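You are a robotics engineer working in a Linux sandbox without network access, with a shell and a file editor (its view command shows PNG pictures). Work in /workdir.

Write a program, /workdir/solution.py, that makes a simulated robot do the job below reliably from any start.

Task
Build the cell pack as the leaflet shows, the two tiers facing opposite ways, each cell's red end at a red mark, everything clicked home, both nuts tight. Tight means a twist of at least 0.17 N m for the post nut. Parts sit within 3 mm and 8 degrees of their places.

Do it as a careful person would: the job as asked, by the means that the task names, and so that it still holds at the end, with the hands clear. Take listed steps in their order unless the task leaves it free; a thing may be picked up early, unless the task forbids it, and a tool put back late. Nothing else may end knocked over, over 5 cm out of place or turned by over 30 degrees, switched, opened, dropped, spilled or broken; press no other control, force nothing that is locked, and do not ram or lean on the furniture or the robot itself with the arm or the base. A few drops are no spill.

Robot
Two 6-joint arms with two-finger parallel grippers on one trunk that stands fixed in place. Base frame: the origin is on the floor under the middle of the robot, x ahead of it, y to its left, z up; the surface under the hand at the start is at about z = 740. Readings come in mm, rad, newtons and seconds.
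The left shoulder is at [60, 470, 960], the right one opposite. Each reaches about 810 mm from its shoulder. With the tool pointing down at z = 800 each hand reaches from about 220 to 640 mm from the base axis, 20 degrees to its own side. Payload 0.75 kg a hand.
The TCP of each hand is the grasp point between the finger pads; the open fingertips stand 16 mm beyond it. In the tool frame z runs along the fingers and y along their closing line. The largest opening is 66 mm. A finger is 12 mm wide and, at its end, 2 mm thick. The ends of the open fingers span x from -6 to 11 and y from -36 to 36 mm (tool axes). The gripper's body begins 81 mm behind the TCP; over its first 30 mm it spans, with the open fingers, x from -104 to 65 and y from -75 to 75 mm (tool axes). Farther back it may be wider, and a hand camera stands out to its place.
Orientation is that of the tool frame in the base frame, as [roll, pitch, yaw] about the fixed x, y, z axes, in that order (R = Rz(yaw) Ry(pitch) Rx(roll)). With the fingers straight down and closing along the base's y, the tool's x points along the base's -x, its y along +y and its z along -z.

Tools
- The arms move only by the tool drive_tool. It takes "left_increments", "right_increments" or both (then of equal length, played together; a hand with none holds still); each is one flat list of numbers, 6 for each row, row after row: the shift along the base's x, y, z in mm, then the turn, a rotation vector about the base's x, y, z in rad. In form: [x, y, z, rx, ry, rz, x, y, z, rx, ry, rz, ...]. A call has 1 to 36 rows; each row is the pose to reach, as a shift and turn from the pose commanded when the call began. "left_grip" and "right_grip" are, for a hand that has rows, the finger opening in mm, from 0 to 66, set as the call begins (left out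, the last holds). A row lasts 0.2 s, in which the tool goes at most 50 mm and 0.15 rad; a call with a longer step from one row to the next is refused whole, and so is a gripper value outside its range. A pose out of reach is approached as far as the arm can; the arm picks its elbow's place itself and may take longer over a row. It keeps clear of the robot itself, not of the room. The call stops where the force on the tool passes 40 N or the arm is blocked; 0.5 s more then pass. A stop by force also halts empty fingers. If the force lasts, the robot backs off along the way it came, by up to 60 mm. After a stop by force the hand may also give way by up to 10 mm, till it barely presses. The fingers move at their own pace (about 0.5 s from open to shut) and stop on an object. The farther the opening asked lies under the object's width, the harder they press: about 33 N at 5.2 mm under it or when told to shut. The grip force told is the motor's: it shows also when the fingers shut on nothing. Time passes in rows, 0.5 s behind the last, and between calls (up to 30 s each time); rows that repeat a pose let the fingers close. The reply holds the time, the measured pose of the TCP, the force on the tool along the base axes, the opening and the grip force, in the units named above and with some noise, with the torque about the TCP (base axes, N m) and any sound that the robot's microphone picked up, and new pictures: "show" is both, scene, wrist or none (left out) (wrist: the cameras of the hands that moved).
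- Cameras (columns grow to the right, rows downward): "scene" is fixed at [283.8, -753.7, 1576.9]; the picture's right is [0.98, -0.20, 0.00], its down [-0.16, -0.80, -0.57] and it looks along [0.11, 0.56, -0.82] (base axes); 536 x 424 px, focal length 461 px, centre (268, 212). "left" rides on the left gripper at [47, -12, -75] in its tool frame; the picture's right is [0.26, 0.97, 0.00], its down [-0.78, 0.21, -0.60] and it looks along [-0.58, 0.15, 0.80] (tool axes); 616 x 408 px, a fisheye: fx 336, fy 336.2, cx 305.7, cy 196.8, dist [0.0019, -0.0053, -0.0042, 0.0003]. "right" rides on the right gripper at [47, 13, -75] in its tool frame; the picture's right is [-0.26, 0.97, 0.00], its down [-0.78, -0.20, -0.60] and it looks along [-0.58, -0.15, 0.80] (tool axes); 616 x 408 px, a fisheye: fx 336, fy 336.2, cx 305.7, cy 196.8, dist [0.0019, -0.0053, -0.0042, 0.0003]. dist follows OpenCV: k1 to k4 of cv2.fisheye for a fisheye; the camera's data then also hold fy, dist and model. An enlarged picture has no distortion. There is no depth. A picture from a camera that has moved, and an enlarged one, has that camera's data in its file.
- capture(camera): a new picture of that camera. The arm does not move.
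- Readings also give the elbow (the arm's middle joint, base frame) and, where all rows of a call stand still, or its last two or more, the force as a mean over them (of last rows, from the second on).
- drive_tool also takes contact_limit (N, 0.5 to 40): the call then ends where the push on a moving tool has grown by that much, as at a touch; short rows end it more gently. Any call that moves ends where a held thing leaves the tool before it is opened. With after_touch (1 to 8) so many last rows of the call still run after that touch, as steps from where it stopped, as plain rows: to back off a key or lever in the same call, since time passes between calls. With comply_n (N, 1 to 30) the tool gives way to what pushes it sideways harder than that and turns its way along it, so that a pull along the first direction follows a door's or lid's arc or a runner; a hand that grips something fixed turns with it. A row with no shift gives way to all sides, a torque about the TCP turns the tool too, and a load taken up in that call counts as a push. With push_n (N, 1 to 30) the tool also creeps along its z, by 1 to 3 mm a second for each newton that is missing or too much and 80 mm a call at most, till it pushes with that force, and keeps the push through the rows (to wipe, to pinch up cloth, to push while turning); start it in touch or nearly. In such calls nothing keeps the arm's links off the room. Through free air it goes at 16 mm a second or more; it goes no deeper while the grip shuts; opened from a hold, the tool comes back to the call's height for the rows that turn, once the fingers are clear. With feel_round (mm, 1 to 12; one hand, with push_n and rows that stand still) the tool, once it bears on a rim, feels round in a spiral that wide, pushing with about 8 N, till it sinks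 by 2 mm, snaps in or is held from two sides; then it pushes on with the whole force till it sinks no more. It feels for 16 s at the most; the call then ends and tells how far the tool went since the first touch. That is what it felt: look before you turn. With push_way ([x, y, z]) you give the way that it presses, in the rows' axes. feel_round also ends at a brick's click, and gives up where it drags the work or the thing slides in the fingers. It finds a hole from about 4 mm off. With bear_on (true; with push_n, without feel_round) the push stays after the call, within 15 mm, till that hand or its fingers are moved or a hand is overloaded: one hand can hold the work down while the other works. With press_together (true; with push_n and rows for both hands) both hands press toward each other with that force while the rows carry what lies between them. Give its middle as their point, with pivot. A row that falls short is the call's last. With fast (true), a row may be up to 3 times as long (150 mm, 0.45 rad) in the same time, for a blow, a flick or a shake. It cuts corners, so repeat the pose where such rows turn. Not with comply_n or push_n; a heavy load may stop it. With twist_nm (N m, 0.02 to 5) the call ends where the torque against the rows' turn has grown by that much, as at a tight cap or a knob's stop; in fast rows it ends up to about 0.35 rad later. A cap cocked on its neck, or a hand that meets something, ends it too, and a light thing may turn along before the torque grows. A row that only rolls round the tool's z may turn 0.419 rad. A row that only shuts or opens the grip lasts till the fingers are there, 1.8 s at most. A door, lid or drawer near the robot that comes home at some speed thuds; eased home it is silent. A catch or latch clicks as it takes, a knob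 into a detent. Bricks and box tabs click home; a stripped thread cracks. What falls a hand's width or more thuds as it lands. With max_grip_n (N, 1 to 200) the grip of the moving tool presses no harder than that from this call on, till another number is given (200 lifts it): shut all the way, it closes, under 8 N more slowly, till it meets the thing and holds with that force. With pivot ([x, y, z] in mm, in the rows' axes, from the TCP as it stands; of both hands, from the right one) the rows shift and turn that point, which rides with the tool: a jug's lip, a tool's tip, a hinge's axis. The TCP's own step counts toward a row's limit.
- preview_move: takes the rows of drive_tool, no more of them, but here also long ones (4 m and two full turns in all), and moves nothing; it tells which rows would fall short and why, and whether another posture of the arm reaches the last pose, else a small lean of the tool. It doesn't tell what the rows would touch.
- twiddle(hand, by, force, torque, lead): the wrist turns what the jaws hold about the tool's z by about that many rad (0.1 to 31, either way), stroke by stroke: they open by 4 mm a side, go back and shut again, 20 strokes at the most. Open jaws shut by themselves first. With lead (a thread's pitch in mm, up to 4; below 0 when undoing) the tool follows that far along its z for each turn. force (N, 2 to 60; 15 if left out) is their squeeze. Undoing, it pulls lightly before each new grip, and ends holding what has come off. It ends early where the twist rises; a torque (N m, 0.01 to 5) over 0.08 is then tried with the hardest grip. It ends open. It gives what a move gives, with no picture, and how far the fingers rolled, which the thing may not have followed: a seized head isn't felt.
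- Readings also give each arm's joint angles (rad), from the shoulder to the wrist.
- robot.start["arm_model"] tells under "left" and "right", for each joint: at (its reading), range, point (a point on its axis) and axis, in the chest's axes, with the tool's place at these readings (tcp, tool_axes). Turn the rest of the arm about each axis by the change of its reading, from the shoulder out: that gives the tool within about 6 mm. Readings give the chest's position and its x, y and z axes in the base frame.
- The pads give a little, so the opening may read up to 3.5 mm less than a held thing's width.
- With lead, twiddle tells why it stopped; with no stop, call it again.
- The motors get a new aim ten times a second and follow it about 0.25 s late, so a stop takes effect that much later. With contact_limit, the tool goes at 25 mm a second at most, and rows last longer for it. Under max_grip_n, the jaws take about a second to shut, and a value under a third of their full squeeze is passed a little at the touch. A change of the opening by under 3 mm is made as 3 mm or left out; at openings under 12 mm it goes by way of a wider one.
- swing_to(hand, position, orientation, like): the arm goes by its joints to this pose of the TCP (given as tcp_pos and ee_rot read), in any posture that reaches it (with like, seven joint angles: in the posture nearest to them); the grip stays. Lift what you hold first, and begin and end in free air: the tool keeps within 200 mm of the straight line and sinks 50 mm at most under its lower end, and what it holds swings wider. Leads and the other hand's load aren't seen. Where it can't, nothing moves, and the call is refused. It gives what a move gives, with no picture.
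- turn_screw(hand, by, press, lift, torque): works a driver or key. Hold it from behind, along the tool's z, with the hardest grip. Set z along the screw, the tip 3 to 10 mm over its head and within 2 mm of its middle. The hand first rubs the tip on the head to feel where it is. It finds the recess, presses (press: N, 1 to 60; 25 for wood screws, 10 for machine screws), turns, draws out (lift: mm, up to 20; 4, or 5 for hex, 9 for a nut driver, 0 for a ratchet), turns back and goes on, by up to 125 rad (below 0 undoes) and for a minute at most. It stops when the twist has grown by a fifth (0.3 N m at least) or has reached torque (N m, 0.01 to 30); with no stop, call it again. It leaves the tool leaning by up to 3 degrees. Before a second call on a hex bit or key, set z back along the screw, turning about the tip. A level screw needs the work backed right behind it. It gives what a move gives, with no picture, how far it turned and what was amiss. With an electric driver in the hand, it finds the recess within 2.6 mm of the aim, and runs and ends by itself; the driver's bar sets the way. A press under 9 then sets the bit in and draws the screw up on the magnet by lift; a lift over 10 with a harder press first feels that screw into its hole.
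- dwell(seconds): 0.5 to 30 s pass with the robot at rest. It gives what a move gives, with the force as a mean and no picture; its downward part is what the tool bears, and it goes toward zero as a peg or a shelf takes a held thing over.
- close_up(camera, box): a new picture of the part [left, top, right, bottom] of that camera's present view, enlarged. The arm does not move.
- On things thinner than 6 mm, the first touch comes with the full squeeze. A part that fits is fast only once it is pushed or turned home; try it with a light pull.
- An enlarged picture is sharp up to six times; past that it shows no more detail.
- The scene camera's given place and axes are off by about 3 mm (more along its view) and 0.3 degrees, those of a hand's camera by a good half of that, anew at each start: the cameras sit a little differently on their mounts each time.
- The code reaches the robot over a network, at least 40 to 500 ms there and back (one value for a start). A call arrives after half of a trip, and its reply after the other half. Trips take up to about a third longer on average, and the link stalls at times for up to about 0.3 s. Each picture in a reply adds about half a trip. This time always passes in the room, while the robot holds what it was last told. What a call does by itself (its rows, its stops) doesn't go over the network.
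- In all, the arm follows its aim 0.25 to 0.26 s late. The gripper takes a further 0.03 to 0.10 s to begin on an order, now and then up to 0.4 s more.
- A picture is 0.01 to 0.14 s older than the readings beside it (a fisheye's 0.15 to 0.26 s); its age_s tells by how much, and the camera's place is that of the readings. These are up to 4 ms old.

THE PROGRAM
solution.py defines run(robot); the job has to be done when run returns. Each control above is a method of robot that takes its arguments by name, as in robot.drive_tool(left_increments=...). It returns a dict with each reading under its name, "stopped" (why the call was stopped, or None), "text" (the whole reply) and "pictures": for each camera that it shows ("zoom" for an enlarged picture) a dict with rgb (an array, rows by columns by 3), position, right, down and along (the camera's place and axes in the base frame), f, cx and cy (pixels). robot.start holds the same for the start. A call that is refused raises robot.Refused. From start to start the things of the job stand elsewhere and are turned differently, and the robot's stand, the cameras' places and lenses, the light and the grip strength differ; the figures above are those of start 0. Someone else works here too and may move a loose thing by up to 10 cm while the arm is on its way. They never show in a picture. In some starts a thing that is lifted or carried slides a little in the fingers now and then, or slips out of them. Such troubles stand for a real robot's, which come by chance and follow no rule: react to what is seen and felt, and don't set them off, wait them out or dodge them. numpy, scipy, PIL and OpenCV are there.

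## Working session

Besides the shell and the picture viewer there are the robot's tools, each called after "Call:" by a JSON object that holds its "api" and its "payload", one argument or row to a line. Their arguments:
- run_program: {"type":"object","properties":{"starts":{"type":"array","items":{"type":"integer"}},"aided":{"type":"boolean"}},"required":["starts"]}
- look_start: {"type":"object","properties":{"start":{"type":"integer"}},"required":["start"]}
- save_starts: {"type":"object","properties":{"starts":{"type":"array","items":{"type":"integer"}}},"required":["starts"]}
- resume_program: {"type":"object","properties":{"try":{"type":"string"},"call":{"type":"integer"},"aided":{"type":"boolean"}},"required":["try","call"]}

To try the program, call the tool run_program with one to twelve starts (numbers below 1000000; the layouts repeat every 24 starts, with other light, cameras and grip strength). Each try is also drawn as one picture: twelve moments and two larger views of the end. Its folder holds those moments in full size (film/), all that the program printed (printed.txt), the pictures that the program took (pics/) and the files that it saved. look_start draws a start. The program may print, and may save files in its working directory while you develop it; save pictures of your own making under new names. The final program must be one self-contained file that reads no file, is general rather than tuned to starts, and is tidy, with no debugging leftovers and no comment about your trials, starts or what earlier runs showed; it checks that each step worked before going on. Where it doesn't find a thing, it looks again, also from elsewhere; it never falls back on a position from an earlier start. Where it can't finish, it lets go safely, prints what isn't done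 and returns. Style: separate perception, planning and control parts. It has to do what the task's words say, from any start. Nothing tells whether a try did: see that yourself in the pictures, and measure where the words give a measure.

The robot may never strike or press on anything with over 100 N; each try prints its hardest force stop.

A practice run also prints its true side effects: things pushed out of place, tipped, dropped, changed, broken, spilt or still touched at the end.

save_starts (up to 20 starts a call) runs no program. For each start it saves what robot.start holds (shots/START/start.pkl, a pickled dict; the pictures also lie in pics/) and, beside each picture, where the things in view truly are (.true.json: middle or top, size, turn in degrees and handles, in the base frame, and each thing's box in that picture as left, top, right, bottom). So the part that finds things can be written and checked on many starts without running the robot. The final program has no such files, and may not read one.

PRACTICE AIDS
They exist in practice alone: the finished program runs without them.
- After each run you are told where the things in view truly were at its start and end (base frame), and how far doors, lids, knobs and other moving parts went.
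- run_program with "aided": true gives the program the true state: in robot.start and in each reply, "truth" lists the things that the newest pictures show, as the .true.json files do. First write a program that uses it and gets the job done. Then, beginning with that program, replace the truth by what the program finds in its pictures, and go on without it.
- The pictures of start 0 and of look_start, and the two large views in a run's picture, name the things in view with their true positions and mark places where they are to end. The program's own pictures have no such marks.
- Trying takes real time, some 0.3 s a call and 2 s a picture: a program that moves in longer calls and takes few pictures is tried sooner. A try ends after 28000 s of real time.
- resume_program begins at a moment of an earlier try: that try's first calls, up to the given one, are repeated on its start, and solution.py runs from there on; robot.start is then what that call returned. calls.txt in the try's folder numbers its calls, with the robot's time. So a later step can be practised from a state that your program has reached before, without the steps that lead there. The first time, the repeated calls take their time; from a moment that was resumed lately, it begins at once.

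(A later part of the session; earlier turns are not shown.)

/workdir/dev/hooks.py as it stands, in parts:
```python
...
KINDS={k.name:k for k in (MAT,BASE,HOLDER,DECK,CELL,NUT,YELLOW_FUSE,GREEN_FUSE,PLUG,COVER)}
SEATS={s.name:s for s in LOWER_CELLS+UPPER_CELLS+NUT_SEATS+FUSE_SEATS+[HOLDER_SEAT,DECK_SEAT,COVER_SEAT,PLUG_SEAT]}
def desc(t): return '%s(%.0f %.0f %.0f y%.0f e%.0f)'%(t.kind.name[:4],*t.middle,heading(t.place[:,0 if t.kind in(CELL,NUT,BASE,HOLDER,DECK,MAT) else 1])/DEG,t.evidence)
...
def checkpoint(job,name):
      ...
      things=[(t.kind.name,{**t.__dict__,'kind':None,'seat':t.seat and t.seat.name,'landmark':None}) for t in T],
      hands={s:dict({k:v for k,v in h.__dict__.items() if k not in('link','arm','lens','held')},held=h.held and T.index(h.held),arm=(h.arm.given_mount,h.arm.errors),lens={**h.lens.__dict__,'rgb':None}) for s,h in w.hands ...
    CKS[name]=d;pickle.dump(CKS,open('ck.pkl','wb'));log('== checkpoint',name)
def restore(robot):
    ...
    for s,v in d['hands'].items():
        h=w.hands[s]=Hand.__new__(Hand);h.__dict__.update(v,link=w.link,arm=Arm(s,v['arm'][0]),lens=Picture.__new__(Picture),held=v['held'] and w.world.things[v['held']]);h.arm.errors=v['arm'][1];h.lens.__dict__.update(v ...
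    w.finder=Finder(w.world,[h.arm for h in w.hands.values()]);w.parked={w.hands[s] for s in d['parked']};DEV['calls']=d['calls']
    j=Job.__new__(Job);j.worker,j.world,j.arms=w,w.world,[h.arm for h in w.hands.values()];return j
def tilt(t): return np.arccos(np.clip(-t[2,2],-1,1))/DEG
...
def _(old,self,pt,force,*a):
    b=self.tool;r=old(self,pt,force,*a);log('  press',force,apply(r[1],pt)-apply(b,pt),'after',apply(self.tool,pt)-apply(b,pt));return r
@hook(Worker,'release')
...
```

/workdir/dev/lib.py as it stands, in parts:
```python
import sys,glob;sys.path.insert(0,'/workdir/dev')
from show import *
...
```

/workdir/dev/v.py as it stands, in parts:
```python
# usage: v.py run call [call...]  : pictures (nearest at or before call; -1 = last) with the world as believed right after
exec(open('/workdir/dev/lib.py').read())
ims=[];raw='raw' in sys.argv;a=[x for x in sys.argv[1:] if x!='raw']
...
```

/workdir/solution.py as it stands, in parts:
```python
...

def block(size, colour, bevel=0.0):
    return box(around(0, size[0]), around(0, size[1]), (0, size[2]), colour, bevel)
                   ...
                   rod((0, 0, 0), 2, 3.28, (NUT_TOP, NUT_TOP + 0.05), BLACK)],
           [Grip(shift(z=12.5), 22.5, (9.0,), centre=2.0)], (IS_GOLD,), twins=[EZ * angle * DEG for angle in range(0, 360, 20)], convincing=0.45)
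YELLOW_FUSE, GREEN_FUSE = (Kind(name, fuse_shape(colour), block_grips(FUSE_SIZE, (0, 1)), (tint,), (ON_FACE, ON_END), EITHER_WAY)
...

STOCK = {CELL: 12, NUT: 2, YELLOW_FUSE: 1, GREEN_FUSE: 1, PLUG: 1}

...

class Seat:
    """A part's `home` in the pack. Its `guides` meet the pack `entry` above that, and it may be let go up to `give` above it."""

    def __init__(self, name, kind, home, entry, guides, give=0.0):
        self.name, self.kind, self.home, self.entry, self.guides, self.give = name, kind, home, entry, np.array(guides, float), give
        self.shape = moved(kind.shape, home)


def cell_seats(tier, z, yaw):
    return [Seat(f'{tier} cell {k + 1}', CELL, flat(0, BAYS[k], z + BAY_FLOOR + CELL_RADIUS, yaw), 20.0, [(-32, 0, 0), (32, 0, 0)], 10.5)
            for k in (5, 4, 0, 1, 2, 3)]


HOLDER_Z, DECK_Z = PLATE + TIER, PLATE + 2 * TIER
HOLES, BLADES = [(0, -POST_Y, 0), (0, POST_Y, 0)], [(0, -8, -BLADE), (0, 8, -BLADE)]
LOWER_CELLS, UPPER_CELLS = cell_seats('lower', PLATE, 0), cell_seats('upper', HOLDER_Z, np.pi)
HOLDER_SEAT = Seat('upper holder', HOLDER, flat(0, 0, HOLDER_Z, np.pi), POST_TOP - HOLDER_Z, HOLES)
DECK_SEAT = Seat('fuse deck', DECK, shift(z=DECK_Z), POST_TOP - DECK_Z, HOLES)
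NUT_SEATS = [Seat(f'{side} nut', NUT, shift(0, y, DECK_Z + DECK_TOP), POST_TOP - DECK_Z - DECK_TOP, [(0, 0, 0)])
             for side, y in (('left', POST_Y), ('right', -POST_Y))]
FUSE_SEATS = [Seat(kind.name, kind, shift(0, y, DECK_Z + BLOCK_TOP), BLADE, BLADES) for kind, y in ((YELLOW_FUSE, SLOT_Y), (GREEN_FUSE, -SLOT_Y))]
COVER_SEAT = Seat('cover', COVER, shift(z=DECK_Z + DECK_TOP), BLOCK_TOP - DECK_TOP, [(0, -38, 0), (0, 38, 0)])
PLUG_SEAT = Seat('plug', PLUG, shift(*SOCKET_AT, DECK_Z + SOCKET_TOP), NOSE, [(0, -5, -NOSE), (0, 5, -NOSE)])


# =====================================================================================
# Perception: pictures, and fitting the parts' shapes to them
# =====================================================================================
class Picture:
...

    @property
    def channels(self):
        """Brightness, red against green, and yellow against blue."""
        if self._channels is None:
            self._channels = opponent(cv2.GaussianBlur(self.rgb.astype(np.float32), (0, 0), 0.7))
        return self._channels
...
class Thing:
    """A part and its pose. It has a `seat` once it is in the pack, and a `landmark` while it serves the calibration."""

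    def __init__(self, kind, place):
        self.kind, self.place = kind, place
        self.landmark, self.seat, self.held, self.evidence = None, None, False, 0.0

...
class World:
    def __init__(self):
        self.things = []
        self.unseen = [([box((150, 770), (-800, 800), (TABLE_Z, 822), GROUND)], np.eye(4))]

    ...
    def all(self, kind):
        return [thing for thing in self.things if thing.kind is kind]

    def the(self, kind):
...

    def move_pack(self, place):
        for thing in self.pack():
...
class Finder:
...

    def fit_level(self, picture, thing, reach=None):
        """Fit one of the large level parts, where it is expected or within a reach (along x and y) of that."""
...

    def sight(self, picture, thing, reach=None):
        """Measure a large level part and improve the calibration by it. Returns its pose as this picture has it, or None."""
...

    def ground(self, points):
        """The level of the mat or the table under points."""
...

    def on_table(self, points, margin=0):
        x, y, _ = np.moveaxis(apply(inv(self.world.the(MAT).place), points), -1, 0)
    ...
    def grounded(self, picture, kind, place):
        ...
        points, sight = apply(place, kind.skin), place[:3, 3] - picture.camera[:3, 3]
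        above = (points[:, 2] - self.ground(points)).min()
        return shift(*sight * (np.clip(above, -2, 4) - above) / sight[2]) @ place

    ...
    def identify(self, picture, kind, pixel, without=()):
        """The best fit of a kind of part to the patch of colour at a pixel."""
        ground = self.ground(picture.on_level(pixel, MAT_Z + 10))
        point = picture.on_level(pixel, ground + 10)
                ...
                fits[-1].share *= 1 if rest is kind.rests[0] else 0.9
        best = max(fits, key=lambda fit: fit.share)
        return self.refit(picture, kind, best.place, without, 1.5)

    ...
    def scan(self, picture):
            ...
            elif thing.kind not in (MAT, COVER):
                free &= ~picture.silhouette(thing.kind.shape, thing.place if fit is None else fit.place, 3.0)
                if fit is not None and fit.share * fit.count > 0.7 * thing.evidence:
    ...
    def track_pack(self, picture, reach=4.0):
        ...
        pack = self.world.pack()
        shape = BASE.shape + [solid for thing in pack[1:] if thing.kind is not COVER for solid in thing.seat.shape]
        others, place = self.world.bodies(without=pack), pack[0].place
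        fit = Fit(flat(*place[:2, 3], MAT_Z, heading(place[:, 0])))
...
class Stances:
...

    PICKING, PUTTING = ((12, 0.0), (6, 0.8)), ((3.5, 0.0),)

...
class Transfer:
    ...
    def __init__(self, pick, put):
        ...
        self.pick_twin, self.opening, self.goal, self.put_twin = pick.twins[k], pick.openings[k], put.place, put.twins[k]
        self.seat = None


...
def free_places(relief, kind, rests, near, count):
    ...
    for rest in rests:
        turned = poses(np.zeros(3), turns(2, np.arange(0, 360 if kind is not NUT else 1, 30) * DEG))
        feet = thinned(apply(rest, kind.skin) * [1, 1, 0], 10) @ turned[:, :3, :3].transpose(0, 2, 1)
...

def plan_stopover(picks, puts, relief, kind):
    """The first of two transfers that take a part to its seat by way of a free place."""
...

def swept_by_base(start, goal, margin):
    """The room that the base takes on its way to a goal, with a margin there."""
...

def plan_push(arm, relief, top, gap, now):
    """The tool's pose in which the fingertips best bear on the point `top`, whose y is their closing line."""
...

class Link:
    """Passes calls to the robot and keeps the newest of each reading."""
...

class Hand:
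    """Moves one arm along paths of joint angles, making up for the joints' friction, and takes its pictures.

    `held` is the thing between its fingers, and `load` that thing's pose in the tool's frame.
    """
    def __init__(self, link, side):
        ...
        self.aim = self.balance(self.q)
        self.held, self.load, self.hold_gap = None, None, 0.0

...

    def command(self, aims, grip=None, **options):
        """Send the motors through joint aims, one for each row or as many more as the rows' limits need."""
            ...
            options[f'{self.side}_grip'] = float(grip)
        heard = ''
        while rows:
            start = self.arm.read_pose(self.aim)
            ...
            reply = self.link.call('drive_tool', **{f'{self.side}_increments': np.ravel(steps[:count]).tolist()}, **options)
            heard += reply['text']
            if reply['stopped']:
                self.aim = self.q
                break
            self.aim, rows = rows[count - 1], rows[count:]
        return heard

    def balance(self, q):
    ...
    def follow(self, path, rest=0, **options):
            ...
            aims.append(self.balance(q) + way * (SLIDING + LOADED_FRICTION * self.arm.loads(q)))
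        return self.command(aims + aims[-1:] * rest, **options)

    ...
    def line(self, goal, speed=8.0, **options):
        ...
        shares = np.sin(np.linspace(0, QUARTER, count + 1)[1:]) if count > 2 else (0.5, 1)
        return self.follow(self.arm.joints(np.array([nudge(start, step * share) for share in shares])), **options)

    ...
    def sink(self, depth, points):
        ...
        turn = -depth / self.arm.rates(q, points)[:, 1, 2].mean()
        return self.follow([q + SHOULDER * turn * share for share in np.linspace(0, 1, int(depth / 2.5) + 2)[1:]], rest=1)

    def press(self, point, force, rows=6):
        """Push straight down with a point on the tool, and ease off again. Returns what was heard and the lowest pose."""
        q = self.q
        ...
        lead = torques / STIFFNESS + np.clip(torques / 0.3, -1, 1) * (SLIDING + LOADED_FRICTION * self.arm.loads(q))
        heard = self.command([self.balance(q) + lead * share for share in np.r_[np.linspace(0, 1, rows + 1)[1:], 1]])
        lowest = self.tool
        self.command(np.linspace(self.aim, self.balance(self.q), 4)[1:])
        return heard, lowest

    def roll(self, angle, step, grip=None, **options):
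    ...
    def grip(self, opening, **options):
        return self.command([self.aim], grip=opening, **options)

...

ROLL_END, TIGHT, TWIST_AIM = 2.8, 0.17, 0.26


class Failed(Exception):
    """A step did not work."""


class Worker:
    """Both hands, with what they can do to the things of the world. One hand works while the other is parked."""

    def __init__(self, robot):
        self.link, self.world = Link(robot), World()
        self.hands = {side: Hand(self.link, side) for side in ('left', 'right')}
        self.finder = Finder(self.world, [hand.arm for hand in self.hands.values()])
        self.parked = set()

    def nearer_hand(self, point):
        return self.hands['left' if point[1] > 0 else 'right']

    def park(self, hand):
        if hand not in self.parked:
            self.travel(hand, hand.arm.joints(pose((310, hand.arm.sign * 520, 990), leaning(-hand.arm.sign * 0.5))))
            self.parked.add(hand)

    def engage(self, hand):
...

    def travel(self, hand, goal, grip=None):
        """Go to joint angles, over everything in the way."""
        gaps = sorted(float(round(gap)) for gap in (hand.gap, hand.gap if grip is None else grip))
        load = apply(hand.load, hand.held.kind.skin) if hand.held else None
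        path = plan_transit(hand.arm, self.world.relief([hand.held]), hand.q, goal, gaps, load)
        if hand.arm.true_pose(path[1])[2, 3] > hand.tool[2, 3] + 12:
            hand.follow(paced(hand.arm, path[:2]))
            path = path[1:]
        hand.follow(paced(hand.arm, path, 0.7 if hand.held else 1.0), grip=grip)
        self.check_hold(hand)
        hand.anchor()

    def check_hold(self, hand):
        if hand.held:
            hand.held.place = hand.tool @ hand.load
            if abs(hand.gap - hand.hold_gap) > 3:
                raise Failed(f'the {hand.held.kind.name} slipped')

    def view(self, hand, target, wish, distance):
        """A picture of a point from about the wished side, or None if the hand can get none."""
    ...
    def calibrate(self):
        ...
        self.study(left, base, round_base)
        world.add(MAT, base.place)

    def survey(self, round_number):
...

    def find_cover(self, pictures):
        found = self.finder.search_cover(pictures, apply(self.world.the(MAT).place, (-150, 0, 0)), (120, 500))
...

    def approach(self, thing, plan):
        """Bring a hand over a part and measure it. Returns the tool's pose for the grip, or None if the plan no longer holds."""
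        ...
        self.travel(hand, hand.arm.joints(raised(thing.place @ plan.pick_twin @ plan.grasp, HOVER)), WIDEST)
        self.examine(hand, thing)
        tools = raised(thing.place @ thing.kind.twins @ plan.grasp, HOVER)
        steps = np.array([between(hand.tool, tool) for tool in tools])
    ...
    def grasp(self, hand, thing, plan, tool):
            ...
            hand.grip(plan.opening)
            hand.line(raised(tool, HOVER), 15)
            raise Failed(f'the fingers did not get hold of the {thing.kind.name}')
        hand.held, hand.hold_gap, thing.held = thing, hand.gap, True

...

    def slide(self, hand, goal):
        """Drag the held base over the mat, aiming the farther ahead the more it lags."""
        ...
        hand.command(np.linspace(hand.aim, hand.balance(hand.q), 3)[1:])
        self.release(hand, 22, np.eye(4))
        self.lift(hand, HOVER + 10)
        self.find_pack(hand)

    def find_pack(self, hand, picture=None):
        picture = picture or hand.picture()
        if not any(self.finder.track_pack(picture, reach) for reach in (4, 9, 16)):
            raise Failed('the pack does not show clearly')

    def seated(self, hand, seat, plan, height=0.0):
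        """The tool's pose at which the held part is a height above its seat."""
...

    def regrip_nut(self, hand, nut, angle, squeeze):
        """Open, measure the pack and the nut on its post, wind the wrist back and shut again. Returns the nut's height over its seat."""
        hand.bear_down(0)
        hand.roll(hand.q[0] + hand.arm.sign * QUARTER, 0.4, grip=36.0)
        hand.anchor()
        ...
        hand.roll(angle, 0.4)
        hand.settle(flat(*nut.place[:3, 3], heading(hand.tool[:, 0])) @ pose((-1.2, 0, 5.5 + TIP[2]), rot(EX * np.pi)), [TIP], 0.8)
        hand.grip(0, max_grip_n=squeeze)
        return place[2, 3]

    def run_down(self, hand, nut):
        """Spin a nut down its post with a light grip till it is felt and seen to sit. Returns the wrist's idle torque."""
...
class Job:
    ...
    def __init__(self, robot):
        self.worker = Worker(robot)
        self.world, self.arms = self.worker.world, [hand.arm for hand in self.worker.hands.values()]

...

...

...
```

View /workdir/v/a.png

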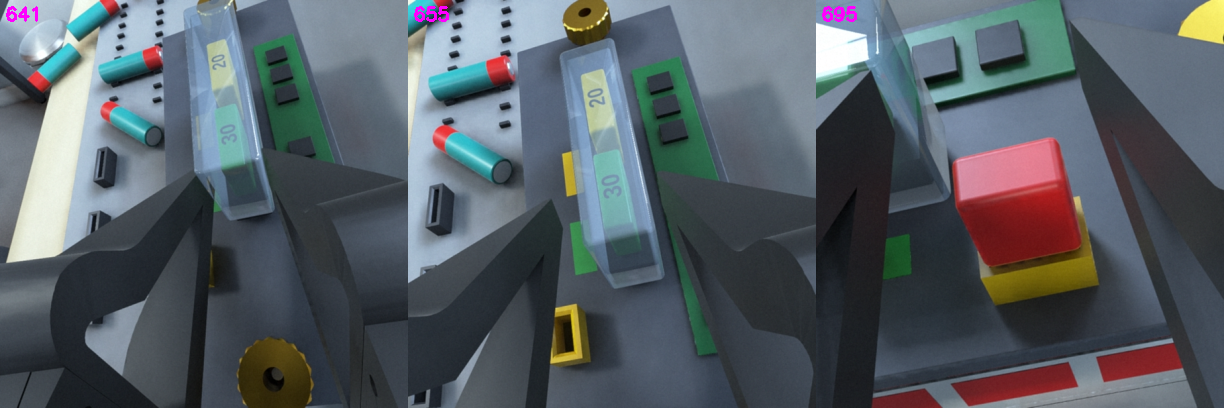

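```bash
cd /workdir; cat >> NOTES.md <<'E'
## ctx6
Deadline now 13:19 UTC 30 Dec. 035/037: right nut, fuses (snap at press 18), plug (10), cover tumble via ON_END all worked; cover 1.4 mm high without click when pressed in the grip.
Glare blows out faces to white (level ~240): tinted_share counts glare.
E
cat > /tmp/e.py <<'E'
import sys;sys.path.insert(0,'/workdir/dev')
from ed import *
# ---- parts
sub('b',"""(IS_GOLD,), twins=[EZ * angle * DEG for angle in range(0, 360, 20)], convincing=0.45)""",
"""(IS_GOLD,), (UPRIGHT, (0, 70 * DEG, 0), ON_FACE, UPSIDE_DOWN),
           [EZ * angle * DEG for angle in range(0, 360, 10)], convincing=0.45)""")
cut('b','class Seat:',None,'''class Seat:
    """A part's `home` in the pack, with heights above that: at `entry` its `guides` meet the pack, below `bite` they are surely
    in, and at `give` it may be let go. It is pressed with `forces` while held; if it has a `top`, it must click when pushed there.
    """

    def __init__(self, name, kind, home, guides, entry, bite, forces=(), top=None, give=0.0):
        self.name, self.kind, self.home, self.guides = name, kind, home, np.array(guides, float)
        self.entry, self.bite, self.forces, self.top, self.give = entry, bite, forces, top, give
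        self.shape = moved(kind.shape, home)


def cell_seats(tier, z, yaw):
    return [Seat(f'{tier} cell {k + 1}', CELL, flat(0, BAYS[k], z + BAY_FLOOR + CELL_RADIUS, yaw), [(-32, 0, 0), (32, 0, 0)],
                 20.0, 15.0, top=8.2, give=10.5) for k in (5, 4, 0, 1, 2, 3)]


HOLDER_Z, DECK_Z = PLATE + TIER, PLATE + 2 * TIER
HOLES, RISING = [(0, -POST_Y, 0), (0, POST_Y, 0)], (6, 10, 14, 18, 22)
HOLDER_SEAT = Seat('upper holder', HOLDER, flat(0, 0, HOLDER_Z, np.pi), HOLES, POST_TOP - HOLDER_Z, 6.0, (8,))
DECK_SEAT = Seat('fuse deck', DECK, shift(z=DECK_Z), HOLES, POST_TOP - DECK_Z, 5.0, (8,))
NUT_SEATS = [Seat(f'{side} nut', NUT, shift(0, y, DECK_Z + DECK_TOP), [(0, 0, 0)], 7.4, 6.6) for side, y in (('left', POST_Y), ('right', -POST_Y))]
FUSE_SEATS = [Seat(kind.name, kind, shift(0, y, DECK_Z + BLOCK_TOP), [(0, -8, -BLADE), (0, 8, -BLADE)], BLADE, 8.5, RISING, FUSE_SIZE[2])
              for kind, y in ((YELLOW_FUSE, SLOT_Y), (GREEN_FUSE, -SLOT_Y))]
COVER_SEAT = Seat('cover', COVER, shift(z=DECK_Z + DECK_TOP), [(0, -38, 0), (0, 38, 0)], BLOCK_TOP - DECK_TOP, 7.0, (6,), COVER_SIZE[2])
PLUG_SEAT = Seat('plug', PLUG, shift(*SOCKET_AT, DECK_Z + SOCKET_TOP), [(0, -5, -NOSE), (0, 5, -NOSE)], NOSE, 6.0, RISING, PLUG_SIZE[2])
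LEAFLET = [*cell_seats('lower', PLATE, 0), HOLDER_SEAT, *cell_seats('upper', HOLDER_Z, np.pi), DECK_SEAT, *NUT_SEATS, *FUSE_SEATS, COVER_SEAT, PLUG_SEAT]
''')
sub('b',"STOCK = {","LARGE = (BASE, HOLDER, DECK)\nSTOCK = {")
# ---- world
sub('e','''    """A part and its pose. It has a `seat` once it is in the pack, and a `landmark` while it serves the calibration."""''',
'''    """A part and its pose. It has a `seat` once it is in the pack, and a `landmark` while it serves the calibration.

    `evidence` is how well it has been seen, and `failures` how often the work on it has gone wrong.
    """''')
sub('e',"self.landmark, self.seat, self.held, self.evidence = None, None, False, 0.0","self.landmark, self.seat, self.held, self.clicked = None, None, False, False\n        self.evidence, self.failures = 0.0, 0")
sub('e',"        self.things = []\n","        self.things, self.tops = [], (None, None)\n")
sub('e','''    def move_pack(self''','''    def seated_in(self, seat):
        return next((thing for thing in self.things if thing.seat is seat), None)

    def on_pack(self, thing):
        x, y, _ = apply(inv(self.the(BASE).place), thing.middle)
        return abs(x) < PLATE_SPAN[0][1] + 8 and abs(y) < PLATE_SPAN[1][1] + 8

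    def platforms(self, without=()):
        """The relief of the large parts, on which small ones may lie."""
        bodies = [(thing.kind.shape, thing.place) for thing in self.things
                  if thing not in without and (thing.seat or (thing.kind in LARGE and not thing.held))]
        key = [place.round(1).tobytes() for _, place in bodies]
        if key != self.tops[0]:
            self.tops = key, Relief(bodies)
        return self.tops[1]

    def move_pack(self''')
# ---- finder
cut('f','    def ground(self','    def on_table','''    def ground(self, points, radius=0):
        """The level of the table, the mat or a large part under points: the highest within a radius, or for one below 0 the lowest."""
        x, y, _ = np.moveaxis(apply(inv(self.world.the(MAT).place), points), -1, 0)
        level = np.where((MAT_SPAN[0][0] < x) & (x < MAT_SPAN[0][1]) & (np.abs(y) < MAT_SPAN[1][1]), MAT_Z, TABLE_Z)
        return np.maximum(level, self.world.platforms().height(points, radius))[()]

''')
sub('f','''        above = (points[:, 2] - self.ground(points)).min()
        return shift(*sight * (np.clip(above, -2, 4) - above) / sight[2]) @ place''','''        over_lowest, over_highest = ((points[:, 2] - self.ground(points, radius)).min() for radius in (-4, 2))
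        return shift(*sight * (max(-2 - over_lowest, 0) - max(over_highest - 4, 0)) / sight[2]) @ place''')
cut('f','''        ground = self.ground(picture.on_level(pixel, MAT_Z + 10))''','''        best = max(fits, key=lambda fit: fit.share)
        return self.refit''','''        line = picture.on_level(np.tile(pixel, (40, 1)), np.linspace(MAT_Z + 88, MAT_Z + 10, 40)[:, None])
        grounds = self.ground(line, -1)
        ground = grounds[np.argmax(np.r_[line[:-1, 2] < grounds[:-1] + 10, True])]
        point = picture.on_level(pixel, ground + 10)
        nearby = [(coloured(solids), at) for solids, at in self.neighbours(point, without)]
        size, fits = kind.shape[0].radius + 14, []
        for rest in kind.rests:
            yaws = [0] if kind is NUT and abs(rest[2, 2]) > 0.9 else np.arange(0, 360, 15) * DEG
            guess = search_shape(picture, kind.shape, shift(*point[:2], ground) @ rest, ground + 10, (size, size), (22, 22), yaws, 1.5, nearby)[1]
            middle = apply(guess, kind.shape[0].middle)
            for turn in (0,) if kind is CELL or len(yaws) == 1 else (0, np.pi):
                fits.append(self.refit(picture, kind, flat(*middle, turn) @ shift(*-middle) @ guess, without))
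                fits[-1].share *= 1 if rest is kind.rests[0] else 0.9
''')
sub('f',"free &= ~picture.silhouette(thing.kind.shape, thing.place if fit is None else fit.place, 3.0)",
"free &= ~picture.silhouette(coloured(thing.kind.shape) if thing.kind in LARGE else thing.kind.shape,\n                                            thing.place if fit is None else fit.place, 4.0)")
sub('b','''def block(size''','''def coloured(solids):
    return [solid for solid in solids if solid.colour in (RED, YELLOW, GREEN, TEAL, BRASS)]


def block(size''')
cut('f','    def fit_level','    def sight(self','''    def fit_level(self, picture, thing, reach=None, swing=3):
        """Fit one of the large level parts, where it is expected or within a reach (along x and y) and a swing (degrees) of that."""
        shape, others, guesses = thing.kind.shape, self.world.bodies(without=[thing]), [thing.place]
        if thing.kind is BASE:
            shape, others = self.world.pack_shape(), self.world.bodies(without=self.world.pack())
        if reach is not None:
            top = thing.place[2, 3] + (7 if thing.kind is DECK else max(s.points[:, 2].max() for s in shape if s.radius > 80))
            strips = int(reach[1] / 70) + 1
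            guesses = [search_shape(picture, shape, shift(y=reach[1] * (2 * k + 1 - strips) / strips) @ thing.place, top, (70 + swing, 125),
                                    (reach[0], reach[1] / strips), np.arange(-swing, swing + 1, 3) * DEG, 2.0)[1] for k in range(strips)]
        fits = [fit_shape([picture], shape, guess, [10, 10, 10, 0.07, 0.07, 0.07], others, 4 if reach is None else 6) for guess in guesses]
        best = max(fits, key=lambda fit: fit.share * min(fit.count, 100))
        best = fit_shape([picture], shape, best.place, [10, 10, 10, 0.07, 0.07, 0.07], others, 2)
        return best if best.share > 0.6 and best.count > 60 else None

''')
sub('f','''        shape = BASE.shape + [solid for thing in pack[1:] if thing.kind is not COVER for solid in thing.seat.shape]
        others, place = self.world.bodies(without=pack), pack[0].place''','''        shape, others, place = self.world.pack_shape(), self.world.bodies(without=pack), pack[0].place''')
sub('e','''    def seated_in(self''','''    def pack_shape(self):
        return BASE.shape + [solid for thing in self.pack()[1:] if thing.kind is not COVER for solid in thing.seat.shape]

    def seated_in(self''')
sub('e','''    def platforms(self, without=()):''','''    def platforms(self):''')
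sub('e','''for thing in self.things
                  if thing not in without and (thing.seat or (thing.kind in LARGE and not thing.held))]''','''for thing in self.things if thing.seat or (thing.kind in LARGE and not thing.held)]''')
# ---- planning
sub('g',"PICKING, PUTTING = ((12, 0.0), (6, 0.8)), ((3.5, 0.0),)","PICKING, PUTTING = ((12, 0.0), (6, 0.8), (3.5, 2.5)), ((3.5, 0.0),)")
sub('g',"        self.seat = None\n","        self.pick, self.seat = pick, None\n")
sub('g',"np.arange(0, 360 if kind is not NUT else 1, 30)","np.arange(0, 1 if kind is NUT and abs(rest[2, 2]) > 0.9 else 360, 30)")
cut('g','def plan_stopover','def swept_by_base','''def transfer_to(picks, relief, place):
    return cheapest(Transfer(pick, Stances(pick.arm, relief, pick.kind, place, Stances.PICKING[:1], 1.0, wanted=np.isfinite(pick.costs)))
                    for pick in picks if np.isfinite(pick.costs).any())


def plan_stopover(picks, puts, relief, kind):
    """The first of two transfers that take a part to its seat by way of a free place."""
    plans = []
    for place in free_places(relief, kind, kind.rests[:1] if kind is NUT else kind.rests, np.array([370, 0]), 7):
        first = transfer_to(picks, relief, place)
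        second = first and cheapest(Transfer(Stances(put.arm, relief, kind, place, Stances.PICKING[:1], 1.0, wanted=np.isfinite(put.costs)), put)
                                    for put in puts if np.isfinite(put.costs).any())
        if second:
            first.cost += second.cost
            plans.append(first)
    return cheapest(plans)


def plan_removal(picks, relief, thing, rests):
    """A transfer of a part to a free place nearby, where it lies in one of some of its rests."""
    plans = []
    for place in free_places(relief, thing.kind, rests, thing.middle, 5):
        plan = transfer_to(picks, relief, place)
        if plan:
            step = between(thing.place @ plan.pick_twin, place @ plan.put_twin)
            plan.cost += np.linalg.norm(step[:3]) / 300 + 0.3 * np.linalg.norm(step[3:])
            plans.append(plan)
    return cheapest(plans)


''')
# ---- control
cut('h','class Link:','class Hand:','''class Failed(Exception):
    """A step did not work."""


class Link:
    """Passes calls to the robot, keeps the newest of each reading and counts the clicks that are heard."""

    def __init__(self, robot):
        self.robot, self.reply, self.clicks = robot, dict(robot.start), 0

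    def call(self, tool, **arguments):
        try:
            reply = getattr(self.robot, tool)(**arguments)
        except self.robot.Refused as refusal:
            raise Failed(f'{tool} was refused: {refusal}') from refusal
        self.clicks += any(line.startswith('heard') and ('snap' in line or 'click' in line) for line in reply['text'].splitlines())
        self.reply.update({'stopped': None}, **reply)
        return self.reply


''')
sub('h',"`held` is the thing between its fingers, and `load` that thing's pose in the tool's frame.","`held` is the thing between its fingers, `load` that thing's pose in the tool's frame, and `plan` the transfer it was taken for.")
sub('h',"self.held, self.load, self.hold_gap = None, None, 0.0","self.held, self.load, self.plan, self.hold_gap = None, None, None, 0.0")
sub('h','''    def command(self''','''    @property
    def holding(self):
        return self.held is not None and abs(self.gap - self.hold_gap) < 3

    def command(self''')
sub('h',"        heard = ''\n","")
sub('h','''            heard += reply['text']
            if reply['stopped']:
                self.aim = self.q
                break
            self.aim, rows = rows[count - 1], rows[count:]
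        return heard
''','''            self.aim, rows = (self.q, []) if reply['stopped'] else (rows[count - 1], rows[count:])
            if self.held:
                self.held.place = self.tool @ self.load
                if not self.holding or 'left the tool' in (reply['stopped'] or ''):
                    self.hold_gap = np.inf
                    raise Failed(f'the {self.held.kind.name} slipped out of the fingers')
''')
sub('h',"        return self.command(aims + aims[-1:] * rest, **options)","        self.command(aims + aims[-1:] * rest, **options)")
sub('h',"        return self.follow(self.arm.joints(np.array([nudge","        self.follow(self.arm.joints(np.array([nudge")
sub('h',"        return self.follow([q + SHOULDER","        self.follow([q + SHOULDER")
sub('h',"        return self.command([self.aim], grip=opening","        self.command([self.aim], grip=opening")
sub('h',"and ease off again. Returns what was heard and the lowest pose.","and ease off again.")
sub('h',"        heard = self.command([self.balance(q) + lead","        self.command([self.balance(q) + lead")
sub('h',"        lowest = self.tool\n","")
sub('h',"        return heard, lowest\n","")
# ---- skills
cut('i','ROLL_END, TIGHT','class Worker','''ROLL_END, TIGHT, TWIST_AIM = 2.8, 0.17, 0.26
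PUSHES = (13, 17, 21, 25, 29)
PROBES = ((0, 0), (0, 0), (0.9, 0), (-0.9, 0), (0, 0.9), (0, -0.9))


''')
cut('i','    def travel','    def view','''    def travel(self, hand, goal, grip=None):
        """Go to joint angles, over everything in the way."""
        gaps = sorted(float(round(gap)) for gap in (hand.gap, hand.gap if grip is None else grip))
        load = apply(hand.load, hand.held.kind.skin) if hand.held else None
        for _ in range(3):
            path = plan_transit(hand.arm, self.world.relief([hand.held]), hand.q, goal, gaps, load)
            if hand.arm.true_pose(path[1])[2, 3] > hand.tool[2, 3] + 12:
                hand.follow(paced(hand.arm, path[:2]))
                path = path[1:]
            hand.follow(paced(hand.arm, path, 0.7 if hand.held else 1.0), grip=grip)
            hand.anchor()
            if np.abs(hand.q - goal).max() < 0.08:
                return
            self.lift(hand, 20)
        raise Failed(f'the {hand.side} hand does not get to its goal')

''')
sub('i','''        world.add(MAT, base.place)
''','''        places = [shift(z=-RISER) @ deck.place @ shift(y=ROW_PITCH), base.place, holder.place @ flat(0, ROW_PITCH, 0, np.pi)]
        agreed = min(places, key=lambda place: sum(np.linalg.norm(place - other) for other in places))
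        world.add(MAT, base.place if np.linalg.norm(agreed - base.place) < 10 else agreed)
''')
cut('i','    def find_cover','    def approach','''    def find_cover(self, pictures, middle, reach):
        found = self.finder.search_cover(pictures, middle, reach)
        for place in [place for _, place in found if abs(self.finder.ground(place[:3, 3]) - apply(place, COVER.skin)[:, 2].min()) < 5][:3]:
            if self.inspect_cover(self.world.add(COVER, place)):
                return
            self.world.things.pop()

    def look_over(self, point):
        """Look at the surroundings of a point from three sides, and note the loose parts."""
        hand, pictures = self.nearer_hand(point), []
        for towards in hand.arm.sign * np.array([-160, -40, 80]) * DEG:
            picture = self.view(hand, np.r_[point[:2] - 30 * rot(EZ * towards)[:2, 0], MAT_Z], leaning(towards, 14 * DEG, towards), 250)
            if picture is not None:
                self.finder.scan(picture)
                pictures.append(picture)
        return pictures

    def look_for(self, thing):
        """Find a part again that has been moved or has fallen."""
        if thing.kind in LARGE:
            return self.relocate(thing)
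        if thing in self.world.things:
            self.world.things.remove(thing)
        pictures = self.look_over(thing.middle)
        if thing.kind is COVER:
            self.find_cover(pictures, thing.middle, (130, 130))

    def relocate(self, thing):
        """Find a large part again, within about a hand's length of where it was."""
        hand, thing.landmark = self.nearer_hand(thing.middle), None
        expected = flat(*thing.place[:2, 3], MAT_Z, heading(thing.place[:, 0]))
        for yaw, along in ((0, 0), (-50, -70), (50, 70), (-90, 0)):
            picture = self.view(hand, expected[:3, 3] + EY * along, leaning(hand.arm.sign * yaw * DEG), 300)
            thing.place = expected
            fit = picture and self.finder.fit_level(picture, thing, (120, 120), 45)
            if fit:
                thing.place = fit.place
                self.world.move_pack(self.world.the(BASE).place)
                return
        raise Failed(f'the {thing.kind.name} is not to be found')

    def examine(self, hand, thing):
        """Measure a loose part, and its neighbours, from close above. Returns whether it shows clearly."""
        picture = hand.picture()
        self.finder.scan(picture)
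        if thing not in self.world.things:
            return False
        if thing.kind in LARGE:
            fit = self.finder.fit_level(picture, thing) or self.finder.fit_level(picture, thing, (40, 40))
        else:
            fit = self.finder.measure(hand.close_up(thing.middle, thing.kind.shape[0].radius + 14), thing)
        if fit is None or fit.share < thing.kind.convincing - 0.1:
            return False
        thing.place, thing.landmark = fit.place, None
        return True

    def clarify(self, thing):
        """Look again, from elsewhere, at a part that did not show where it was expected."""
        thing.failures += 1
        if thing.kind in LARGE or thing not in self.world.things or not next(self.close_looks(thing, (thing.failures + np.arange(3)) * 2.1), None):
            self.look_for(thing)

''')
sub('i','''        self.examine(hand, thing)
        tools''','''        if not self.examine(hand, thing):
            self.clarify(thing)
            return None
        tools''')
sub('i','''            hand.line(raised(tool, HOVER), 15)
            raise''','''            thing.failures += 1
            raise''')
cut('i','        hand.held, hand.hold_gap, thing.held =','    def slide','''        hand.held, hand.plan, hand.hold_gap, thing.held = thing, plan, hand.gap, True

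    def release(self, hand, opening):
        thing, hand.held = hand.held, None
        thing.place, thing.held = hand.tool @ hand.load @ inv(hand.plan.put_twin), False
        hand.grip(opening)

    def lift(self, hand, height):
        hand.line(raised(hand.tool, height), 10)
        hand.anchor()

    def measure_load(self, hand):
        """Measure how the held part sits in the fingers. Returns the whole picture."""
        thing, whole = hand.held, hand.picture()
        picture = whole if thing.kind in LARGE else hand.close_up(thing.middle, thing.kind.shape[0].radius + 14)
        fit = self.finder.fit_held(picture, thing)
        if fit.share > 0.45:
            thing.place, hand.load = fit.place, inv(picture.tool) @ fit.place
        return whole

    def set_down(self, hand):
        """Put the held part down on the place of its plan, if that is still free."""
        plan, thing = hand.plan, hand.held
        self.travel(hand, hand.arm.joints(raised(plan.goal @ plan.put_twin @ inv(hand.load), HOVER)))
        self.finder.scan(self.measure_load(hand))
        points = apply(plan.goal, thing.kind.skin)
        if self.world.relief([thing]).height(points, 4).max() > points[:, 2].min() + 6:
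            raise Failed(f'the place for the {thing.kind.name} is taken')
        tool = plan.goal @ plan.put_twin @ inv(hand.load)
        hand.line(raised(tool, 5))
        hand.sink(hand.miss(tool, [TIP])[1] + 6, [TIP])
        hand.command([hand.balance(hand.q)])
        self.release(hand, plan.width + 12)
        self.lift(hand, HOVER)

''')
sub('i','''rest=1)
            self.check_hold(hand)
''','''rest=1)
''')
sub('i',"self.release(hand, 22, np.eye(4))","self.release(hand, 22)")
cut('i','    def find_pack','    def regrip_nut','''    def find_pack(self, hand):
        picture = hand.picture()
        if not any(self.finder.track_pack(picture, reach) for reach in (4, 9, 16)):
            raise Failed('the pack does not show clearly')

    def seated(self, hand, height=0.0):
        """The tool's pose at which the held part is a height above its seat."""
        return raised(self.world.the(BASE).place @ hand.plan.seat.home @ hand.plan.put_twin @ inv(hand.load), height)

    def rehearse(self, plan):
        """Measure the pack from where the hand will hold a part that is large enough to hide it."""
        hand = self.hands[plan.arm.side]
        self.engage(hand)
        self.travel(hand, hand.arm.joints(raised(plan.goal @ plan.put_twin @ plan.grasp, plan.seat.entry + 15)), WIDEST)
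        self.find_pack(hand)

    def gauge(self, hand):
        """Measure the held part and, unless it hides that, the pack. Returns the part's guides in the tool's frame."""
        self.measure_load(hand)
        if hand.held.kind not in LARGE:
            self.find_pack(hand)
        return apply(hand.load @ inv(hand.plan.put_twin), hand.plan.seat.guides)

    def enter(self, hand, seat, offset):
        """Line the held part up with its seat, or a little beside it, and lower it in. Returns whether it went in."""
        guides = self.gauge(hand)
        hand.line(self.seated(hand, seat.entry + 7), 5)
        hand.settle(self.seated(hand, seat.entry + 6), guides, 2.5)
        if seat.kind is not CELL:
            guides = self.gauge(hand)
        home, clicks = shift(*offset) @ self.seated(hand), self.link.clicks
        hand.align(raised(home, seat.entry), guides, 1.2 if seat.kind is CELL else 0.35)
        hand.sink(hand.miss(home, guides)[1] - seat.entry + 5, guides)
        if seat.kind is not NUT:
            hand.line(raised(home, seat.give), 3.5, rest=1)
        for force in seat.forces or (6,):
            caught = hand.miss(home, guides)[1] > seat.bite
            if self.link.clicks > clicks or (force > 10 if caught else not seat.forces):
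                break
            hand.press(guides.mean(0), force)
        hand.held.clicked = self.link.clicks > clicks
        return hand.miss(home, guides)[1] < seat.bite

    def insert(self, hand):
        """Put the held part into its seat, trying to the sides if it catches on the rim, and let go of it."""
        thing, seat = hand.held, hand.plan.seat
        self.travel(hand, hand.arm.joints(self.seated(hand, seat.entry + 20)))
        for offset in PROBES:
            if self.enter(hand, seat, offset):
                break
            self.lift(hand, 20)
        else:
            raise Failed(f'the {seat.name} does not go into its place')
        if seat.kind is NUT:
            hand.bear_down(1.0)
            hand.roll(hand.aim[5] + 0.8, 0.2)
        self.release(hand, hand.plan.width + (3.5 if seat.kind is CELL else 12))
        thing.seat, thing.place = seat, self.world.the(BASE).place @ seat.home
        if seat.kind is not NUT:
            self.lift(hand, 22)

    def check_seat(self, hand, thing):
        """See that a part is in its seat. Returns how high above its home it is; one that is astray counts as loose again."""
        self.find_pack(hand)
        picture = hand.picture() if thing.kind in LARGE else hand.close_up(thing.middle, thing.kind.shape[0].radius + 16)
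        fit, place = self.finder.fit_seated(picture, thing, thing.seat.bite)
        if thing.clicked or (fit.share > thing.kind.convincing - 0.1 and np.linalg.norm(place[:2, 3]) < 2.5 and place[2, 2] > np.cos(8 * DEG)):
            return place[2, 3]
        thing.seat, thing.place = None, fit.place
        raise Failed(f'the {thing.kind.name} does not sit in its place')

    def push_home(self, hand, thing):
        """Press on a part with the fingertips, harder and harder till it clicks."""
        top, clicks = shift(z=thing.seat.top + thing.seat.give + 1) @ thing.place, self.link.clicks
        tool = plan_push(hand.arm, self.world.relief(), top, 8.0, hand.tool)
        if tool is None:
            raise Failed(f'the fingertips cannot get at the {thing.kind.name}')
        step = between(hand.tool, raised(tool, 6))
        if np.linalg.norm(step[3:]) > 0.3 or np.linalg.norm(step[:2]) > 25 or step[2] > 0:
            self.travel(hand, hand.arm.joints(raised(tool, 20)), 8.0)
        point = apply(inv(tool), top[:3, 3])
        hand.line(raised(tool, 6), 4, grip=8.0)
        hand.align(tool, [point], 1.5)
        hand.sink(hand.miss(tool, [point])[1] + 2, [point])
        for force in PUSHES:
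            if self.link.clicks == clicks:
                hand.press(point, force)
        thing.clicked = self.link.clicks > clicks
        self.lift(hand, 30)

    def secure(self, hand, thing):
        """Make a part that is in its seat fast there: clicked home, or screwed tight."""
        if thing.kind is NUT:
            self.tighten(hand, thing, self.run_down(hand, thing))
            hand.grip(36.0)
            return self.lift(hand, 25)
        if thing.seat.top and not thing.clicked:
            self.push_home(hand, thing)
        hand.grip(WIDEST)
        if self.check_seat(hand, thing) > (2.5 if thing.clicked or not thing.seat.top else 0.8):
            raise Failed(f'the {thing.seat.name} is not home')

''')
sub('i','''        self.find_pack(hand)
        fit, place = self.finder.fit_seated(hand.close_up(nut.middle, 25), nut, nut.seat.entry)
        if fit.share < NUT.convincing:
            raise Failed('the nut is not on its post')
''','''        height = self.check_seat(hand, nut)
''')
sub('i',"        return place[2, 3]\n\n    def run_down","        return height\n\n    def run_down")
sub('i',"        hand.settle(flat(*nut.place[:3, 3], heading(hand.tool[:, 0])) @ pose((-1.2, 0, 5.5 + TIP[2]), rot(EX * np.pi)), [TIP], 0.8)","        hand.settle(over_nut(nut, heading(hand.tool[:, 0])), [TIP], 0.8)")
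sub('i',"        hand.bear_down(0)\n        hand.roll(hand.q[0]","        if np.linalg.norm(hand.tool[:3, 3] - nut.middle) > 20:\n            self.travel(hand, hand.arm.joints(raised(over_nut(nut, QUARTER), 30)), 36.0)\n            self.find_pack(hand)\n            hand.line(over_nut(nut, QUARTER), 5)\n        hand.bear_down(0)\n        hand.roll(hand.q[0]")
sub('g','def plan_push','''def over_nut(nut, yaw):
    """The tool's pose for turning a nut on its post."""
    return flat(*nut.place[:3, 3], yaw) @ pose((-1.2, 0, 5.5 + TIP[2]), rot(EX * np.pi))


def plan_push''')
# ---- job
cut('j','    def take(self',None,'''    def take(self, choose):
        """Get hold of the part and by the plan that `choose` gives, choosing anew if a close look spoils the plan. Returns the hand."""
        for _ in range(5):
            thing, plan = choose()
            if plan is None:
                raise Failed(f'no hand can get at the {thing.kind.name}')
            if plan.seat and thing.kind in LARGE:
                self.worker.rehearse(plan)
            tool = self.worker.approach(thing, plan)
            if tool is not None:
                hand = self.worker.hands[plan.arm.side]
                self.worker.grasp(hand, thing, plan, tool)
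                return hand
        raise Failed(f'the {thing.kind.name} keeps lying otherwise than planned')

    def persist(self, step, tries=6):
        """Do a step, and after a trouble put things in order and do it again."""
        for left in reversed(range(tries)):
            try:
                self.recover()
                return step()
            except Failed as trouble:
                print(f'Trouble: {trouble}.')
                self.troubled = True
                if not left:
                    raise

    def free_hand(self, hand):
        """Raise a hand clear of the work and empty it: what it still holds goes to a free place."""
        worker, thing = self.worker, hand.held
        if hand.holding and thing.kind is not BASE:
            worker.lift(hand, HOVER)
            pick = hand.plan.pick
            pick.costs = np.where(np.arange(len(pick.costs)) == hand.plan.number, 0, np.inf)
            hand.plan = plan_removal([pick], self.world.relief([thing]), thing, thing.kind.rests) or hand.plan
            return worker.set_down(hand)
        if thing:
            hand.held, thing.held = None, False
            self.strays.append(thing)
        if hand.read('grip_force') > 5:
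            hand.grip(min(hand.gap + 12, WIDEST))
        worker.lift(hand, HOVER)

    def recover(self):
        """After a trouble: empty the hands, and find the pack and whatever has fallen."""
        if self.troubled:
            for hand in self.worker.hands.values():
                if hand not in self.worker.parked:
                    hand.anchor()
                    self.free_hand(hand)
            if self.world.the(MAT):
                self.worker.review_pack()
            while self.strays:
                self.worker.look_for(self.strays.pop())
            self.troubled = False

    def look_around(self):
        self.world.things = []
        self.worker.calibrate()
        pictures = self.worker.survey(0)
        if not self.world.complete():
            pictures += self.worker.survey(1)
        self.worker.find_cover(pictures, apply(self.world.the(MAT).place, (-150, 0, 0)), (120, 500))
        self.world.unseen = []

    def move_aside(self, thing, reserved):
        def choose():
            if thing not in self.world.things:
                raise Failed(f'the {thing.kind.name} is not where it was')
            picks = pick_stances(self.arms, self.world.relief([thing]), thing)
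            return thing, plan_removal(picks, self.world.relief([thing], reserved), thing, thing.kind.rests[:1 if thing.kind is NUT else 4])

        hand = self.take(choose)
        self.worker.lift(hand, 20)
        self.worker.set_down(hand)

    def draw_base_near(self):
        """Slide the base to where the hands can work on it from above."""
        base = self.world.the(BASE)
        for _ in range(10):
            goal, in_way = plan_workplace(self.arms, self.world)
            if goal is None:
                raise Failed('there is no room to work on the base')
            if in_way:
                self.move_aside(min(in_way, key=lambda thing: thing.kind is HOLDER), [([swept_by_base(base.place, goal, 20)], np.eye(4))])
            elif np.linalg.norm(goal[:2, 3] - base.place[:2, 3]) < 10:
                return
            else:
                relief = self.world.relief([base])
                plan = cheapest(Transfer(pick, Stances(pick.arm, relief, BASE, goal, Stances.PUTTING, 1.0))
                                for pick in pick_stances(self.arms, relief, base))
                if plan is None:
                    raise Failed('no hand can get at the base')
                hand, tool = self.worker.hands[plan.arm.side], self.worker.approach(base, plan)
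                if tool is not None and not plan_workplace(self.arms, self.world)[1]:
                    self.worker.grasp(hand, base, plan, tool)
                    self.worker.slide(hand, goal)
        raise Failed('the base does not get to its workplace')

    def find_loose(self, kind):
        """The loose parts of a kind; if none is known, the whole table is looked over for one."""
        for _ in range(3):
            if self.world.loose(kind):
                return self.world.loose(kind)
            self.surveys += 1
            pictures = self.worker.survey(self.surveys)
            if kind is COVER:
                self.worker.find_cover(pictures, apply(self.world.the(MAT).place, (-100, 0, 0)), (200, 600))
        raise Failed(f'no {kind.name} is to be seen')

    def choose_part(self, seat):
        """A loose part for a seat, and its transfer: into the seat if one can be had, or else to a stopover."""
        things, options = self.find_loose(seat.kind), []
        things = [thing for thing in things if self.world.on_pack(thing)] or things
        for thing in sorted(things, key=lambda thing: (thing.failures, -thing.middle[1] * np.sign(seat.home[1, 3]))):
            if not options:
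                puts = seat_stances(self.arms, self.world.relief(things), seat, self.world.the(BASE).place)
            picks = pick_stances(self.arms, self.world.relief([thing]), thing)
            plan = cheapest(Transfer(pick, put) for pick, put in zip(picks, puts))
            options.append((plan.cost + thing.failures if plan else np.inf, thing, picks, plan))
            if options[-1][0] < GOOD_ENOUGH:
                break
        _, thing, _, plan = min(options, key=lambda option: option[0])
        if plan:
            plan.seat = seat
            return thing, plan
        for _, thing, picks, _ in options:
            relief = self.world.relief([thing])
            plan = plan_stopover(picks, puts, relief, seat.kind) \\
                or plan_removal(picks, relief, thing, [rest for rest in seat.kind.rests if rest[2, 2] > thing.place[2, 2] + 0.5])
            if plan:
                break
        return thing, plan

    def fetch(self, seat):
        """Take up a part so that it can go into its seat. Returns the hand."""
        for _ in range(4):
            hand = self.take(lambda: self.choose_part(seat))
            self.worker.lift(hand, 20)
            if hand.plan.seat:
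                return hand
            self.worker.set_down(hand)
        raise Failed(f'the {seat.name} cannot be brought to its place')

    def fill(self, seat):
        if not self.world.seated_in(seat):
            self.worker.insert(self.fetch(seat))
        thing = self.world.seated_in(seat)
        hand = self.worker.working_hand(thing.middle)
        self.worker.engage(hand)
        self.worker.secure(hand, thing)

    def withdraw(self):
        for hand in self.worker.hands.values():
            self.worker.park(hand)

    def run(self):
        to_do = list(LEAFLET)
        try:
            self.persist(self.look_around, 3)
            self.persist(self.draw_base_near)
            while to_do:
                self.persist(lambda: self.fill(to_do[0]))
                to_do.pop(0)
        except Failed:
            print('Not done:', ', '.join(seat.name for seat in to_do))
        try:
            self.persist(self.withdraw, 3)
        except Failed:
            print('Not done: taking the hands away')
        if not to_do:
            print('The pack is built.')


def run(robot):
    Job(robot).run()
''')
sub('j',"for hand in self.worker.hands.values()]\n","for hand in self.worker.hands.values()]\n        self.troubled, self.strays, self.surveys = False, [], 1\n")
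sub('i','''    def park(self''','''    def working_hand(self, point):
        """The hand that is at work near a point, or else the nearer one."""
        near = [hand for hand in self.hands.values() if np.linalg.norm(hand.tool[:2, 3] - point[:2]) < 130 and hand not in self.parked]
        return near[0] if near else self.nearer_hand(point)

    def park(self''')
sub('i','''    def seated(self, hand''','''    def review_pack(self):
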